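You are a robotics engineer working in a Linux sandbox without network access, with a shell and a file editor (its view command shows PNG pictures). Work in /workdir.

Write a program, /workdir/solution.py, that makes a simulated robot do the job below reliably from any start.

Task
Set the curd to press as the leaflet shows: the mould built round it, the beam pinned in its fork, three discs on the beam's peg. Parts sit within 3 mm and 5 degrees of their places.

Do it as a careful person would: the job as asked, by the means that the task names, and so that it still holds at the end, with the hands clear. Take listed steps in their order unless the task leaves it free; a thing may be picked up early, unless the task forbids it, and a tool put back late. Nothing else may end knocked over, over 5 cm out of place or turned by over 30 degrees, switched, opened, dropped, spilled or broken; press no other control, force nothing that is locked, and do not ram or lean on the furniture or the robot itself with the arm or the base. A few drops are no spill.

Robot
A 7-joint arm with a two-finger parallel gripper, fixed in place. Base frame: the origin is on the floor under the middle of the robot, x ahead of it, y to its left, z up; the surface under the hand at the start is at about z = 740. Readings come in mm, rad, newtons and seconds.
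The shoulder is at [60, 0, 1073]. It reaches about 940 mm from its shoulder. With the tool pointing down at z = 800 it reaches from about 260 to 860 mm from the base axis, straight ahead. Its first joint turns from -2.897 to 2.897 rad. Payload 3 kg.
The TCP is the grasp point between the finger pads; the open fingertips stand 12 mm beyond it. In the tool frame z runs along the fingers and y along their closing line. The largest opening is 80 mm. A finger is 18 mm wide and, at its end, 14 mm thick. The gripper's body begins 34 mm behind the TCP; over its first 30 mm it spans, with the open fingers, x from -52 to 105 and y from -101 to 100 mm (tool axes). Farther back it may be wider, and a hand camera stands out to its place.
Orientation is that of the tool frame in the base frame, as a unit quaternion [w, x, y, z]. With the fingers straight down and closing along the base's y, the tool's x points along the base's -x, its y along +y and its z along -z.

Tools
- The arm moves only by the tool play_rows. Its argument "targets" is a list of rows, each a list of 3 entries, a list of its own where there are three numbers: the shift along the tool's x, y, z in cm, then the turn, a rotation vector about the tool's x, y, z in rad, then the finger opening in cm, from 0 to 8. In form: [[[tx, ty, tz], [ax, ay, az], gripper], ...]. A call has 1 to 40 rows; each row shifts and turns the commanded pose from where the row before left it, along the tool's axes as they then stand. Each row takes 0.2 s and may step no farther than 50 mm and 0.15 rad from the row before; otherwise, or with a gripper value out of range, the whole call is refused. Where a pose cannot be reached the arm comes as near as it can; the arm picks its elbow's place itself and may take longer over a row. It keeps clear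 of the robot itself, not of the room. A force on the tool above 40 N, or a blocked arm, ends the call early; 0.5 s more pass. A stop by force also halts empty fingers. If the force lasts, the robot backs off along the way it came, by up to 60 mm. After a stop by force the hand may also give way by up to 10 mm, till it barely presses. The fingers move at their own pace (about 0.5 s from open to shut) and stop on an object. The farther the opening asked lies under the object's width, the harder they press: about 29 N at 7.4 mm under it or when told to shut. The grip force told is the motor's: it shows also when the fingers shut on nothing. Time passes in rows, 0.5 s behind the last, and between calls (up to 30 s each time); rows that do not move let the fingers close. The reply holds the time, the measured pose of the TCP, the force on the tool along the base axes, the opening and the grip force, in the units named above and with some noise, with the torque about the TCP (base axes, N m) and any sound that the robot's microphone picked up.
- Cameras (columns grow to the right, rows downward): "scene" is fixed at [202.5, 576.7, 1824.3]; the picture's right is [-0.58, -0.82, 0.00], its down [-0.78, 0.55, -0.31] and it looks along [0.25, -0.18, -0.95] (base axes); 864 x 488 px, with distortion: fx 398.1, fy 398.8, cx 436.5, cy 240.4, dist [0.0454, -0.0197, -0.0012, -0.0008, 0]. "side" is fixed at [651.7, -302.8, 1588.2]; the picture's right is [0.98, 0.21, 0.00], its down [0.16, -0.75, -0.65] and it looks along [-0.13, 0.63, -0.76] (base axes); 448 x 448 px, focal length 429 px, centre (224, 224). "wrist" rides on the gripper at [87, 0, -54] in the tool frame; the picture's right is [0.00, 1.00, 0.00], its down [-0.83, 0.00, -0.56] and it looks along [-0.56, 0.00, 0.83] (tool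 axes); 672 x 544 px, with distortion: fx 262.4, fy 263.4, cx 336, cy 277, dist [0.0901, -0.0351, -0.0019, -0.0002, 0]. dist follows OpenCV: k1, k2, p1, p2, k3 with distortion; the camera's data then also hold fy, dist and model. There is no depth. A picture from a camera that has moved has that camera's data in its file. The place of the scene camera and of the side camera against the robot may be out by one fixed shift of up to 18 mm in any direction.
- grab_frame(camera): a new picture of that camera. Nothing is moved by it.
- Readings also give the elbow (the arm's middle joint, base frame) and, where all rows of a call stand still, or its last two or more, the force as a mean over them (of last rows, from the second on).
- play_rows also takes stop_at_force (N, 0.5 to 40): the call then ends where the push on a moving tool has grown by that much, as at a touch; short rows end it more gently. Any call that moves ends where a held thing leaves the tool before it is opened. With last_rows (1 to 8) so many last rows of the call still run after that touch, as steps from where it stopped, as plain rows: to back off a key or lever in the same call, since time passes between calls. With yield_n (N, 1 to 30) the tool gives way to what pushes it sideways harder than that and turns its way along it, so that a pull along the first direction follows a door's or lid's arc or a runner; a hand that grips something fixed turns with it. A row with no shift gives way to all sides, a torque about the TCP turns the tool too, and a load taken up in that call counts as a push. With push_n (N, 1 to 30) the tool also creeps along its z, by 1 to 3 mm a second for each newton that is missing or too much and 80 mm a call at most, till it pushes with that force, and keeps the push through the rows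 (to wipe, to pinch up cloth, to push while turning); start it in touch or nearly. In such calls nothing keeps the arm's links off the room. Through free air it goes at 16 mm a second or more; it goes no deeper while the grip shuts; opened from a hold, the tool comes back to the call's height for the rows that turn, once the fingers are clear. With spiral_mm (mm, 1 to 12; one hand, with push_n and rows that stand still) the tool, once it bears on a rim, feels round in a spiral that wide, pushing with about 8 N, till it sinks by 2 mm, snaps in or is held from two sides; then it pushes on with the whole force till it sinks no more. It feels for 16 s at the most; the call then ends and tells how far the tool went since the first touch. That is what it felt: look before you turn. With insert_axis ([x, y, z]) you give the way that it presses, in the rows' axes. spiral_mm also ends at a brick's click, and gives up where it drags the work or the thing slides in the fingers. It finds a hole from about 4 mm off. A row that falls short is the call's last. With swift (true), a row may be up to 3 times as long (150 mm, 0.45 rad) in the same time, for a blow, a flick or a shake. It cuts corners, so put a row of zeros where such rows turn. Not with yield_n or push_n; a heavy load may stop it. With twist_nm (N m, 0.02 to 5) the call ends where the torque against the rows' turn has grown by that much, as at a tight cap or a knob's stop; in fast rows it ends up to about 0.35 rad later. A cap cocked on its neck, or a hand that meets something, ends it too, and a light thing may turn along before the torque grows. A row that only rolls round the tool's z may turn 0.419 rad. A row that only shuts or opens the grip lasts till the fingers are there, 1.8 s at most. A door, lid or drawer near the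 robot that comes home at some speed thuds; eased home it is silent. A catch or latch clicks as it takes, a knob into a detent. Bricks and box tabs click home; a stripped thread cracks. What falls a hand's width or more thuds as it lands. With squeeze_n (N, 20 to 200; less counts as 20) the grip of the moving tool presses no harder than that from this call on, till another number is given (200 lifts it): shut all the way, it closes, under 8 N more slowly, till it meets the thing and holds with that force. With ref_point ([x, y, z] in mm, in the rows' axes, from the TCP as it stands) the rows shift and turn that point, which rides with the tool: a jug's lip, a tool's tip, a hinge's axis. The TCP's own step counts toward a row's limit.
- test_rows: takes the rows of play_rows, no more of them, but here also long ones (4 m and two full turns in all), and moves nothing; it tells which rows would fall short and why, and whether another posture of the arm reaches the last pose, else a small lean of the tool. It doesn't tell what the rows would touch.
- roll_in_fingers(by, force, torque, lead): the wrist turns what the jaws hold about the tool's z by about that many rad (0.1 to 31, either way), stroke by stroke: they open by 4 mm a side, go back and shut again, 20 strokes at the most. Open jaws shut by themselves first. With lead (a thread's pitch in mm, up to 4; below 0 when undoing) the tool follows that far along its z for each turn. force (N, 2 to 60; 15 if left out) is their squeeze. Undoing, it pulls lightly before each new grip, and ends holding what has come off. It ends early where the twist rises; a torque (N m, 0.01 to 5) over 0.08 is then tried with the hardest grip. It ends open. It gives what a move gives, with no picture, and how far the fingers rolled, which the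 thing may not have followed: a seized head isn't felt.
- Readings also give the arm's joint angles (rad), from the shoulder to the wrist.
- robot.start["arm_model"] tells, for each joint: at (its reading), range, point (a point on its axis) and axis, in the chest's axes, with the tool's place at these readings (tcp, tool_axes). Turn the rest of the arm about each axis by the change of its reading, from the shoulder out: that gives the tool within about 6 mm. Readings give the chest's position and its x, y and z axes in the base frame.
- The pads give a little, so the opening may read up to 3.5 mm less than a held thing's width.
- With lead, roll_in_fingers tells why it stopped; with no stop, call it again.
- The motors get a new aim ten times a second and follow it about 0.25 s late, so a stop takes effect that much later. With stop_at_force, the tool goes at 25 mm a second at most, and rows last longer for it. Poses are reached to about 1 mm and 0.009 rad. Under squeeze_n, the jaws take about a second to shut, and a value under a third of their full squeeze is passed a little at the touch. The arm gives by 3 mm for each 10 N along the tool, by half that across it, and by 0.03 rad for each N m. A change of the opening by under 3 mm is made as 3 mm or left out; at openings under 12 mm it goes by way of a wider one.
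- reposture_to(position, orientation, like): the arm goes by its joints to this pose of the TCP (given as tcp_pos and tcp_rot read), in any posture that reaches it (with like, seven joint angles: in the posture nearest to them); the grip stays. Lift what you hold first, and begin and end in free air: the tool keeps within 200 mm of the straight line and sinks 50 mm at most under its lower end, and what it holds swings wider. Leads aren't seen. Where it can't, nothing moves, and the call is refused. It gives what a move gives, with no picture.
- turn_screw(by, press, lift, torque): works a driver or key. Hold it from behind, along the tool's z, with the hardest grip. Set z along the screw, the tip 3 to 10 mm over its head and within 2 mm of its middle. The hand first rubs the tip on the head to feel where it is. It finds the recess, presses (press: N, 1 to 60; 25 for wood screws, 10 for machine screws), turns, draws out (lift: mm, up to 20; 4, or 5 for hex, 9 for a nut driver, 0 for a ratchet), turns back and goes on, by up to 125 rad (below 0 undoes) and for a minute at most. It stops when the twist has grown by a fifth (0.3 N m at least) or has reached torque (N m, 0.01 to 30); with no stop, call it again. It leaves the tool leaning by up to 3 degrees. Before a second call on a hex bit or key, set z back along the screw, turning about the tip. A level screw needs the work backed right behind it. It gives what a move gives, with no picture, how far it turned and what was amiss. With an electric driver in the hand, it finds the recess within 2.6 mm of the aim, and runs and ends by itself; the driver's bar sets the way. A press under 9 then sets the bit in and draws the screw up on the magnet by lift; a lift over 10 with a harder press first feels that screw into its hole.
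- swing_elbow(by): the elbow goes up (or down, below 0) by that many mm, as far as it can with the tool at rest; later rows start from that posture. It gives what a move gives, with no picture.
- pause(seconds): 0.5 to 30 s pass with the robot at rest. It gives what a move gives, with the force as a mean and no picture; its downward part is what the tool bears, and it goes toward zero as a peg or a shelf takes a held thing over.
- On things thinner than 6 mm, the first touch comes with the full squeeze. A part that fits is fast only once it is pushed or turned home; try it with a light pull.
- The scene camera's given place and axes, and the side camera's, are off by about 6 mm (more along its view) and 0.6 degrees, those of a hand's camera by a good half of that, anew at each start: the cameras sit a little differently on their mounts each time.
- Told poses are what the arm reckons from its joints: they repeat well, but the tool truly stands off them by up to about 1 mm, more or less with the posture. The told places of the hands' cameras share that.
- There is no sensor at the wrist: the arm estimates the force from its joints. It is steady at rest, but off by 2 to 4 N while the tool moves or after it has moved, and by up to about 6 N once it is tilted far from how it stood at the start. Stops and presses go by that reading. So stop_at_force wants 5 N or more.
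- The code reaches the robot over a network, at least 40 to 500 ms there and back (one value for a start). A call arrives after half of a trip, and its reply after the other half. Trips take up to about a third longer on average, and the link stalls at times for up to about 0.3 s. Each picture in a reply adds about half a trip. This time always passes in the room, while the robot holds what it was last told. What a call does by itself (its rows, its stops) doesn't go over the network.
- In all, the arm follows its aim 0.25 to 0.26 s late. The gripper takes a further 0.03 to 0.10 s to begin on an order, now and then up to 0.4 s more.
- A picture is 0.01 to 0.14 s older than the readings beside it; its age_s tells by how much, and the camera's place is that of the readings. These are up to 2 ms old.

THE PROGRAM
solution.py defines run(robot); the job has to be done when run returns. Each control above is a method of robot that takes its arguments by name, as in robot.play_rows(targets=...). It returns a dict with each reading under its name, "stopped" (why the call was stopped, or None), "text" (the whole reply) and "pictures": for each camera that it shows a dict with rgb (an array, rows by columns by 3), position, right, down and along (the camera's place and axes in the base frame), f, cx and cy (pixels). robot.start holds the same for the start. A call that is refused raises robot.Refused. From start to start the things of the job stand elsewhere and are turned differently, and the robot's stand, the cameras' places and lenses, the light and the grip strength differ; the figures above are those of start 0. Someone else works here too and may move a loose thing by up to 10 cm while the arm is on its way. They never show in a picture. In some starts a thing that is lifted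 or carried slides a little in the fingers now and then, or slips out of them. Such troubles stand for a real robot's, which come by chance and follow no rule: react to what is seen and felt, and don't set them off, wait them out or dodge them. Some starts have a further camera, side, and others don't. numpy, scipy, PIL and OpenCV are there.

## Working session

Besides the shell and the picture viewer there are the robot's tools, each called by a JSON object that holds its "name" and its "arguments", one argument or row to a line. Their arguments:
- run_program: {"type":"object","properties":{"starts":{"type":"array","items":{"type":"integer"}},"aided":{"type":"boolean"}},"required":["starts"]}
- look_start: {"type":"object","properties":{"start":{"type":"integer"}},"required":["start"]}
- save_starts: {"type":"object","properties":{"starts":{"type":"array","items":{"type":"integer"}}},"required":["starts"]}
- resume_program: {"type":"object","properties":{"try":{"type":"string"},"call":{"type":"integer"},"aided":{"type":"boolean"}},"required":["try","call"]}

Start 0 reads:
t: 0.0
tcp_pos: [529.0, 176.4, 1177.4]
tcp_rot: [0.0, -0.001, 1.0, 0.0]
force: [0.0, 0.0, 0.0]
moment: [0.0, 0.0, 0.0]
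grip_width: 80.0
grasp_force: 0.2
joint angles: [0.344, -0.192, 0.014, 2.012, 0.002, 1.321, 0.358]
elbow: [79.0, 7.9, 1398.8]
chest position: [-0.2, -0.1, 1073.0]
chest axes: [[1.0, 0.0, 0.0], [0.0, 1.0, 0.0], [0.0, 0.0, 1.0]]
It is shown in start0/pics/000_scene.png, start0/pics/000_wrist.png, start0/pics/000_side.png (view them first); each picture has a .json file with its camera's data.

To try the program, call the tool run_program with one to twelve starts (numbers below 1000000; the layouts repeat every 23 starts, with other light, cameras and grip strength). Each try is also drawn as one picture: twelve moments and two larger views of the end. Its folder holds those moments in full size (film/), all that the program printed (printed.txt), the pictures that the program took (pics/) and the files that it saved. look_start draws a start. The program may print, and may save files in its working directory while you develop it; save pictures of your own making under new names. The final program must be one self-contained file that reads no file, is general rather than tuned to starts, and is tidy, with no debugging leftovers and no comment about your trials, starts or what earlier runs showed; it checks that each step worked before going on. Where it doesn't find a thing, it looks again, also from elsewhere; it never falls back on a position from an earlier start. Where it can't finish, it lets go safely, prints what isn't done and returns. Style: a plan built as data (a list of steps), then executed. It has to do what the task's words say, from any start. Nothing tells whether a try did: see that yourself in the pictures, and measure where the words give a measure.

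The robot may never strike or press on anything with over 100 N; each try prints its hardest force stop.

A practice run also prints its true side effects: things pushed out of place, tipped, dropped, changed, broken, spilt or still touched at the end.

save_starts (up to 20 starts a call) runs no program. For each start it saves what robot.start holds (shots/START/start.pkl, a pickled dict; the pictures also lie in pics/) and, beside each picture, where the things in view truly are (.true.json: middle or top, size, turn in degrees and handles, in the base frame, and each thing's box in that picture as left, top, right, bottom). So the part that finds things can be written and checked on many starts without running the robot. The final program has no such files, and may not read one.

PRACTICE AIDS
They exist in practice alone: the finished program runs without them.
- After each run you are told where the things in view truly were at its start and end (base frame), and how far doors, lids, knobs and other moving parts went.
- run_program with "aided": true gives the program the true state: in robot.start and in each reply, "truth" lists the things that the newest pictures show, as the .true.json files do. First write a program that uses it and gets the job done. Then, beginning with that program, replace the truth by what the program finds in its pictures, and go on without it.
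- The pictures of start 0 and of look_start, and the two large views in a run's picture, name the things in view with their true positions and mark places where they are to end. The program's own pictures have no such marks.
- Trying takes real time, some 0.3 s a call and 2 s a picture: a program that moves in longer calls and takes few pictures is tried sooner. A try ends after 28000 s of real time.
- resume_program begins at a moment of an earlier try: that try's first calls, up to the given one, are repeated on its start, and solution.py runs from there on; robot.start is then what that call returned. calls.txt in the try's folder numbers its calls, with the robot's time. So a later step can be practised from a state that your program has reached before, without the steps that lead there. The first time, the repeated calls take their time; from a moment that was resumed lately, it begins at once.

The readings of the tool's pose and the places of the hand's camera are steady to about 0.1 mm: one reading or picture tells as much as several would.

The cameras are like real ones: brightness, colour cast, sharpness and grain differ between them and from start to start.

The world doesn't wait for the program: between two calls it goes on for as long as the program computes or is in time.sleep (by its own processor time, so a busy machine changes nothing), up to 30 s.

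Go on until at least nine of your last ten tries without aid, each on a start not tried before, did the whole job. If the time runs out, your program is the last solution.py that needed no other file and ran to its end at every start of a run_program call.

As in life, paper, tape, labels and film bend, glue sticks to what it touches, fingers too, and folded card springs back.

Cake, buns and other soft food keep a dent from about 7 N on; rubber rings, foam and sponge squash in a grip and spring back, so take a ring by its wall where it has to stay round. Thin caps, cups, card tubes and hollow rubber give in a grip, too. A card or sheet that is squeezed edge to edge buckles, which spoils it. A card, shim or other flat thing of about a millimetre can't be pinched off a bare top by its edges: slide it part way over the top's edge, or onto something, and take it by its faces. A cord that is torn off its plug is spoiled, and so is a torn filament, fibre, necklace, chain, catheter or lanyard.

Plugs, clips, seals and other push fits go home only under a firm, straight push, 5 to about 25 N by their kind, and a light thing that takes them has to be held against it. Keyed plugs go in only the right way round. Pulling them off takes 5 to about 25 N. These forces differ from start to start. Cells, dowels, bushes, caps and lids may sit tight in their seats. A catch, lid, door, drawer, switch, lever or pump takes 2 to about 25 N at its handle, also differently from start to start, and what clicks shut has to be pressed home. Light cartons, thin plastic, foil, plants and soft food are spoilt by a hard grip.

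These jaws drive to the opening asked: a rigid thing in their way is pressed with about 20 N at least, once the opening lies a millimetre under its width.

```bash
cd /workdir; ls -laR . | head -50; cat start0/pics/*.json; nproc; free -g; python3 -c "import cv2, scipy, numpy; print(cv2.__version__, scipy.__version__, numpy.__version__)"
```

```text
.:
total 16
drwxr-xr-x  4 agent agent 4096 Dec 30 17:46 .
drwxr-xr-x 22 root  root  4096 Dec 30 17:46 ..
drwxr-xr-x  2 agent agent 4096 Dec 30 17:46 pics
drwxr-xr-x  3 agent agent 4096 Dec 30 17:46 start0

./pics:
total 8
drwxr-xr-x 2 agent agent 4096 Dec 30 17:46 .
drwxr-xr-x 4 agent agent 4096 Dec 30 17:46 ..

./start0:
total 12
drwxr-xr-x 3 agent agent 4096 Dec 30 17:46 .
drwxr-xr-x 4 agent agent 4096 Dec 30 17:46 ..
drwxr-xr-x 2 agent agent 4096 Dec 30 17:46 pics

./start0/pics:
total 1444
drwxr-xr-x 2 agent agent   4096 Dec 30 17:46 .
drwxr-xr-x 3 agent agent   4096 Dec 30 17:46 ..
-rw-r--r-- 1 agent agent    276 Jan  1  1970 000_scene.json
-rw-r--r-- 1 agent agent 532200 Jan  1  1970 000_scene.png
-rw-r--r-- 1 agent agent    195 Jan  1  1970 000_side.json
-rw-r--r-- 1 agent agent 352174 Jan  1  1970 000_side.png
-rw-r--r-- 1 agent agent    275 Jan  1  1970 000_wrist.json
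-rw-r--r-- 1 agent agent 570034 Jan  1  1970 000_wrist.png
{"position": [202.5, 576.7, 1824.3], "right": [-0.5775, -0.8164, 0.0], "down": [-0.7769, 0.5495, -0.3073], "along": [0.2508, -0.1774, -0.9516], "f": 398.1, "cx": 436.5, "cy": 240.4, "fy": 398.8, "dist": [0.0454, -0.0197, -0.0012, -0.0008, 0], "model": "radial", "age_s": 0.02}{"position": [651.7, -302.8, 1588.2], "right": [0.9787, 0.2054, 0.0], "down": [0.1569, -0.7474, -0.6456], "along": [-0.1326, 0.6318, -0.7637], "f": 429.3, "cx": 224.0, "cy": 224.0, "age_s": 0.02}{"position": [441.7, 175.6, 1231.5], "right": [-0.0013, 1.0, -0.0024], "down": [0.8267, 0.0024, 0.5627], "along": [0.5627, -0.0012, -0.8267], "f": 262.4, "cx": 336.0, "cy": 277.0, "fy": 263.4, "dist": [0.0901, -0.0351, -0.0019, -0.0002, 0], "model": "radial", "age_s": 0.037}2
               total        used        free      shared  buff/cache   available
Mem:               3           0           3           0           0           3
Swap:              0           0           0
4.12.0 1.16.1 2.3.5
```

View /workdir/start0/pics/000_scene.png

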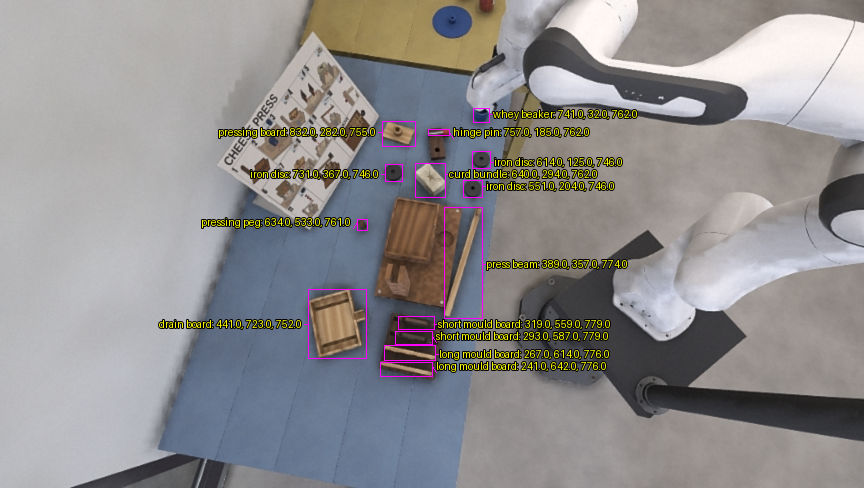

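View /workdir/start0/pics/000_wrist.png

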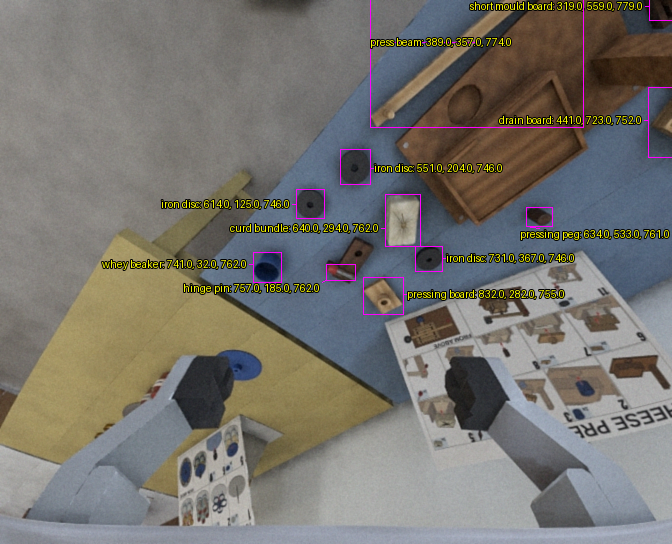

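View /workdir/start0/pics/000_side.png

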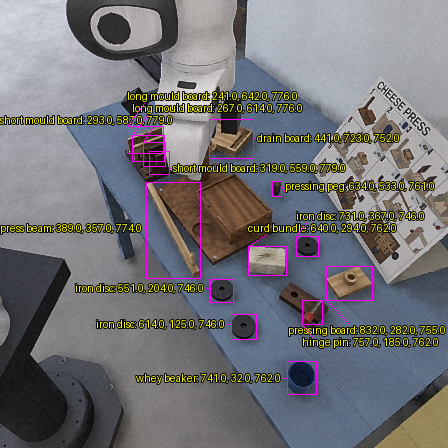

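{"name": "save_starts", "arguments": {
  "starts": [0,1,2,3,4,5,6,7,8,9,10,11]
}}

```text
shots/0: start.pkl, pics/000_scene.true.json, pics/000_wrist.true.json, pics/000_side.true.json
shots/1: start.pkl, pics/000_scene.true.json, pics/000_wrist.true.json, pics/000_side.true.json
shots/2: start.pkl, pics/000_scene.true.json, pics/000_wrist.true.json, pics/000_side.true.json
shots/3: start.pkl, pics/000_scene.true.json, pics/000_wrist.true.json, pics/000_side.true.json
shots/4: start.pkl, pics/000_scene.true.json, pics/000_wrist.true.json, pics/000_side.true.json
shots/5: start.pkl, pics/000_scene.true.json, pics/000_wrist.true.json, pics/000_side.true.json
shots/6: start.pkl, pics/000_scene.true.json, pics/000_wrist.true.json, pics/000_side.true.json
shots/7: start.pkl, pics/000_scene.true.json, pics/000_wrist.true.json, pics/000_side.true.json
shots/8: start.pkl, pics/000_scene.true.json, pics/000_wrist.true.json, pics/000_side.true.json
shots/9: start.pkl, pics/000_scene.true.json, pics/000_wrist.true.json, pics/000_side.true.json
shots/10: start.pkl, pics/000_scene.true.json, pics/000_wrist.true.json, pics/000_side.true.json
shots/11: start.pkl, pics/000_scene.true.json, pics/000_wrist.true.json, pics/000_side.true.json
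```

{"name": "save_starts", "arguments": {
  "starts": [12,13,14,15,16,17,18,19,20,21,22]
}}

```text
shots/12: start.pkl, pics/000_scene.true.json, pics/000_wrist.true.json, pics/000_side.true.json
shots/13: start.pkl, pics/000_scene.true.json, pics/000_wrist.true.json, pics/000_side.true.json
shots/14: start.pkl, pics/000_scene.true.json, pics/000_wrist.true.json, pics/000_side.true.json
shots/15: start.pkl, pics/000_scene.true.json, pics/000_wrist.true.json, pics/000_side.true.json
shots/16: start.pkl, pics/000_scene.true.json, pics/000_wrist.true.json, pics/000_side.true.json
shots/17: start.pkl, pics/000_scene.true.json, pics/000_wrist.true.json, pics/000_side.true.json
shots/18: start.pkl, pics/000_scene.true.json, pics/000_wrist.true.json, pics/000_side.true.json
shots/19: start.pkl, pics/000_scene.true.json, pics/000_wrist.true.json, pics/000_side.true.json
shots/20: start.pkl, pics/000_scene.true.json, pics/000_wrist.true.json, pics/000_side.true.json
shots/21: start.pkl, pics/000_scene.true.json, pics/000_wrist.true.json, pics/000_side.true.json
shots/22: start.pkl, pics/000_scene.true.json, pics/000_wrist.true.json, pics/000_side.true.json
```

```bash
cd /workdir; ls shots/0 shots/0/pics; cat shots/0/pics/000_scene.true.json; echo; python3 -c "
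import pickle
d=pickle.load(open('shots/0/start.pkl','rb'))
for k,v in d.items():
    if k=='pictures':
        for c,p in v.items(): print(c,{a:(b if a!='rgb' else b.shape) for a,b in p.items()})
    else: print(k,v)
"
```

```text
shots/0:
pics
start.pkl

shots/0/pics:
000_scene.json
000_scene.png
000_scene.true.json
000_side.json
000_side.png
000_side.true.json
000_wrist.json
000_wrist.png
000_wrist.true.json
{"time_s": 0.0, "things": [{"name": "whey beaker", "centre": [741.0, 32.0, 762.0], "size": [52.0, 51.0, 44.0], "yaw": 118.0, "tilt": 0, "foot_top_z": [740.0, 784.0], "box": [473, 108, 489, 122]}, {"name": "drain board", "centre": [441.0, 723.0, 752.0], "size": [150.0, 133.0, 25.0], "yaw": -19.0, "tilt": 0, "foot_top_z": [740.0, 765.0], "box": [308, 289, 366, 358]}, {"name": "short mould board", "centre": [319.0, 559.0, 779.0], "size": [90.0, 8.0, 67.0], "yaw": 43.0, "tilt": 0, "foot_top_z": [746.0, 813.0], "box": [398, 316, 434, 329]}, {"name": "short mould board", "centre": [293.0, 587.0, 779.0], "size": [90.0, 8.0, 67.0], "yaw": 43.0, "tilt": 0, "foot_top_z": [746.0, 813.0], "box": [395, 331, 432, 344]}, {"name": "curd bundle", "centre": [640.0, 294.0, 762.0], "size": [85.0, 51.0, 44.0], "yaw": -175.0, "tilt": 0, "foot_top_z": [740.0, 784.0], "box": [415, 163, 445, 197]}, {"name": "long mould board", "centre": [267.0, 614.0, 776.0], "size": [126.0, 8.0, 60.0], "yaw": 43.0, "tilt": 0, "foot_top_z": [746.0, 806.0], "box": [384, 345, 435, 360]}, {"name": "long mould board", "centre": [241.0, 642.0, 776.0], "size": [126.0, 8.0, 60.0], "yaw": 43.0, "tilt": 0, "foot_top_z": [746.0, 806.0], "box": [380, 362, 432, 376]}, {"name": "pressing board", "centre": [832.0, 282.0, 755.0], "size": [88.0, 54.0, 30.0], "yaw": -144.0, "tilt": 0, "foot_top_z": [740.0, 770.0], "box":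 [382, 121, 415, 146]}, {"name": "pressing peg", "centre": [634.0, 533.0, 761.0], "size": [22.0, 22.0, 43.0], "yaw": 151.0, "tilt": 0, "foot_top_z": [740.0, 783.0], "box": [357, 219, 367, 230]}, {"name": "press beam", "centre": [389.0, 357.0, 774.0], "size": [320.0, 16.0, 69.0], "yaw": -52.0, "tilt": 0, "foot_top_z": [740.0, 809.0], "box": [444, 207, 482, 318]}, {"name": "hinge pin", "centre": [757.0, 185.0, 762.0], "size": [19.0, 19.0, 64.0], "yaw": -28.0, "tilt": 90, "foot_top_z": [752.0, 771.0], "box": [428, 129, 449, 135]}, {"name": "iron disc", "centre": [731.0, 367.0, 746.0], "size": [54.0, 54.0, 12.0], "yaw": -48.0, "tilt": 0, "foot_top_z": [740.0, 752.0], "box": [385, 164, 402, 181]}, {"name": "iron disc", "centre": [614.0, 125.0, 746.0], "size": [54.0, 54.0, 12.0], "yaw": -11.0, "tilt": 0, "foot_top_z": [740.0, 752.0], "box": [472, 151, 490, 168]}, {"name": "iron disc", "centre": [551.0, 204.0, 746.0], "size": [54.0, 54.0, 12.0], "yaw": 179.0, "tilt": 0, "foot_top_z": [740.0, 752.0], "box": [463, 180, 482, 197]}]}
stopped None
text t: 0.0
tcp_pos: [529.0, 176.4, 1177.4]
tcp_rot: [0.0, -0.001, 1.0, 0.0]
force: [0.0, 0.0, 0.0]
moment: [0.0, 0.0, 0.0]
grip_width: 80.0
grasp_force: 0.2
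joint angles: [0.344, -0.192, 0.014, 2.012, 0.002, 1.321, 0.358]
elbow: [79.0, 7.9, 1398.8]
chest position: [-0.2, -0.1, 1073.0]
chest axes: [[1.0, 0.0, 0.0], [0.0, 1.0, 0.0], [0.0, 0.0, 1.0]]
t 0.0
tcp_pos [529.0, 176.4, 1177.4]
tcp_rot [0.0, -0.001, 1.0, 0.0]
force [0.0, 0.0, 0.0]
moment [0.0, 0.0, 0.0]
grip_width 80.0
grasp_force 0.2
joint angles [0.344, -0.192, 0.014, 2.012, 0.002, 1.321, 0.358]
elbow [79.0, 7.9, 1398.8]
chest position [-0.2, -0.1, 1073.0]
chest axes [[1.0, 0.0, 0.0], [0.0, 1.0, 0.0], [0.0, 0.0, 1.0]]
scene {'position': array([ 202.5,  576.7, 1824.3]), 'right': array([-0.5775, -0.8164,  0.    ]), 'down': array([-0.7769,  0.5495, -0.3073]), 'along': array([ 0.2508, -0.1774, -0.9516]), 'f': 398.1, 'cx': 436.5, 'cy': 240.4, 'fy': 398.8, 'dist': array([ 0.0454, -0.0197, -0.0012, -0.0008,  0.    ]), 'model': 'radial', 'age_s': 0.02, 'rgb': (488, 864, 3)}
wrist {'position': array([ 441.7,  175.6, 1231.5]), 'right': array([-0.0013,  1.    , -0.0024]), 'down': array([0.8267, 0.0024, 0.5627]), 'along': array([ 0.5627, -0.0012, -0.8267]), 'f': 262.4, 'cx': 336.0, 'cy': 277.0, 'fy': 263.4, 'dist': array([ 0.0901, -0.0351, -0.0019, -0.0002,  0.    ]), 'model': 'radial', 'age_s': 0.037, 'rgb': (544, 672, 3)}
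side {'position': array([ 651.7, -302.8, 1588.2]), 'right': array([0.9787, 0.2054, 0.    ]), 'down': array([ 0.1569, -0.7474, -0.6456]), 'along': array([-0.1326,  0.6318, -0.7637]), 'f': 429.3, 'cx': 224.0, 'cy': 224.0, 'age_s': 0.02, 'rgb': (448, 448, 3)}
arm_model {'at': [0.3447, -0.19268, 0.01414, 2.01219, 0.00227, 1.32174, 0.35709], 'range': [[-2.86234, 2.86234], [-1.72788, 1.72788], [-2.86234, 2.86234], [0.10472, 3.03687], [-2.86234, 2.86234], [-0.57596, 3.12414], [-3.64774, 2.07694]], 'point': [[60.0, 0.0, 0.0], [60.0, 0.0, 0.0], [3.1, -20.4, 310.2], [78.9, 8.0, 325.9], [446.4, 145.7, 311.4], [446.4, 145.7, 311.4], [528.9, 176.5, 204.4]], 'axis': [[0.0, 0.0, 1.0], [-0.3379, 0.9412, 0.0], [-0.1802, -0.0647, 0.9815], [-0.3509, 0.9364, -0.0027], [0.9078, 0.3395, -0.2462], [-0.3504, 0.9366, -0.0006], [0.0004, -0.0005, -1.0]], 'slides': [False, False, False, False, False, False, False], 'tcp': [528.9, 176.4, 104.4], 'tool_axes': [[-1.0, -0.0009, -0.0004], [-0.0009, 1.0, -0.0005], [0.0004, -0.0005, -1.0]]}
```

```bash
cd /workdir; mkdir -p v; python3 -c "
import pickle, cv2, numpy as np
for g in range(4):
    ims=[]
    for s in range(g*6,min(23,g*6+6)):
        d=pickle.load(open(f'shots/{s}/start.pkl','rb'))
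        P=d.get('pictures',d)
        im=P['scene']['rgb'][:,:,::-1].copy()
        cv2.putText(im,str(s),(10,30),0,1,(0,0,255),2)
        ims.append(im)
        print(s,d['tcp_pos'],d['tcp_rot'],P['scene']['position'],P['scene']['f'],im.shape,'side' in P, P['wrist']['f'],P['wrist']['rgb'].shape)
    while len(ims)<6: ims.append(ims[0]*0)
    ims=[cv2.resize(i,(864,488)) for i in ims]
    cv2.imwrite(f'v/sc{g}.png',np.vstack([np.hstack(ims[i:i+2]) for i in (0,2,4)]))
"
```

```text
0 [529.0, 176.4, 1177.4] [0.0, -0.001, 1.0, 0.0] [ 202.5  576.7 1824.3] 398.1 (488, 864, 3) True 262.4 (544, 672, 3)
1 [458.7, -28.5, 1171.1] [0.0, 0.0, 1.0, 0.0] [ 462.3   69.2 1924.4] 516.1 (488, 864, 3) True 262.4 (544, 672, 3)
2 [387.6, 136.0, 1116.9] [0.0, 0.0, 1.0, 0.0] [  -5.6  502.1 1839.7] 405.5 (488, 864, 3) True 262.4 (544, 672, 3)
3 [404.2, 138.1, 1087.2] [-0.001, -0.001, 1.0, -0.001] [ 119.1  -99.2 2203.6] 656.4 (488, 864, 3) True 262.4 (544, 672, 3)
4 [421.8, 230.5, 1098.2] [0.0, 0.0, 1.0, 0.0] [ 379.3  231.6 1847.5] 471.5 (488, 864, 3) True 262.4 (544, 672, 3)
5 [400.1, 385.0, 1155.1] [0.0, -0.001, 1.0, 0.0] [ 394.   310.7 1887.8] 636.5 (488, 864, 3) True 262.4 (544, 672, 3)
6 [397.2, 103.5, 1139.8] [-0.001, 0.001, 1.0, 0.001] [ 123.4  350.1 1866.4] 520.3 (488, 864, 3) True 262.4 (544, 672, 3)
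7 [-2.4, 403.6, 1087.9] [0.0, 0.0, 1.0, 0.0] [ 360.1  318.  1878.8] 470.6 (488, 864, 3) True 262.4 (544, 672, 3)
8 [74.9, 453.3, 1158.7] [-0.001, 0.002, 1.0, 0.0] [ 4.5620e+02 -1.5000e+00  1.8374e+03] 501.6 (488, 864, 3) True 262.4 (544, 672, 3)
9 [333.9, 173.6, 1102.0] [0.001, 0.001, 1.0, 0.0] [ 256.4  138.1 1839.1] 495.7 (488, 864, 3) True 262.4 (544, 672, 3)
10 [200.6, 396.8, 1113.8] [0.0, 0.0, 1.0, 0.0] [ 310.1  323.2 1904.5] 533.0 (488, 864, 3) True 262.4 (544, 672, 3)
11 [279.4, 480.3, 1155.1] [0.001, -0.001, 1.0, -0.001] [ 299.5   38.  1830.4] 471.7 (488, 864, 3) True 262.4 (544, 672, 3)
12 [373.2, 310.1, 1134.8] [0.0, 0.0, 1.0, 0.0] [ 514.6  427.6 1946.3] 380.5 (488, 864, 3) True 262.4 (544, 672, 3)
13 [493.5, 191.8, 1076.6] [0.0, 0.0, 1.0, 0.0] [ 379.6  327.4 1921. ] 555.6 (488, 864, 3) True 262.4 (544, 672, 3)
14 [387.7, 78.9, 1159.7] [-0.001, -0.002, 1.0, 0.001] [ 193.3  476.6 1837. ] 442.2 (488, 864, 3) True 262.4 (544, 672, 3)
15 [426.0, 282.9, 1097.8] [0.0, 0.0, 1.0, 0.0] [ 205.   189.1 1872.1] 563.8 (488, 864, 3) True 262.4 (544, 672, 3)
16 [237.2, 459.3, 1125.4] [0.0, 0.0, 1.0, 0.0] [ 474.   165.  1871.6] 558.7 (488, 864, 3) True 262.4 (544, 672, 3)
17 [386.2, 70.2, 1169.5] [0.001, -0.001, 1.0, -0.001] [ 139.2  510.  1873.1] 507.9 (488, 864, 3) True 262.4 (544, 672, 3)
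18 [29.4, 529.9, 1104.8] [0.0, 0.0, 1.0, 0.0] [ 338.   193.9 1884.9] 651.9 (488, 864, 3) True 262.4 (544, 672, 3)
19 [523.7, 6.4, 1140.2] [0.0, 0.0, 1.0, 0.0] [ 286.3  416.2 1855.7] 416.3 (488, 864, 3) True 262.4 (544, 672, 3)
20 [383.6, 49.0, 1123.7] [0.0, 0.0, 1.0, 0.0] [ 548.4  156.6 1861.8] 441.4 (488, 864, 3) True 262.4 (544, 672, 3)
21 [313.7, 463.9, 1121.4] [0.0, 0.001, 1.0, 0.0] [ 252.7   78.7 2192.9] 656.4 (488, 864, 3) True 262.4 (544, 672, 3)
22 [414.8, 251.8, 1079.7] [0.0, 0.0, 1.0, 0.0] [ 441.1  162.2 1865. ] 481.4 (488, 864, 3) True 262.4 (544, 672, 3)
```

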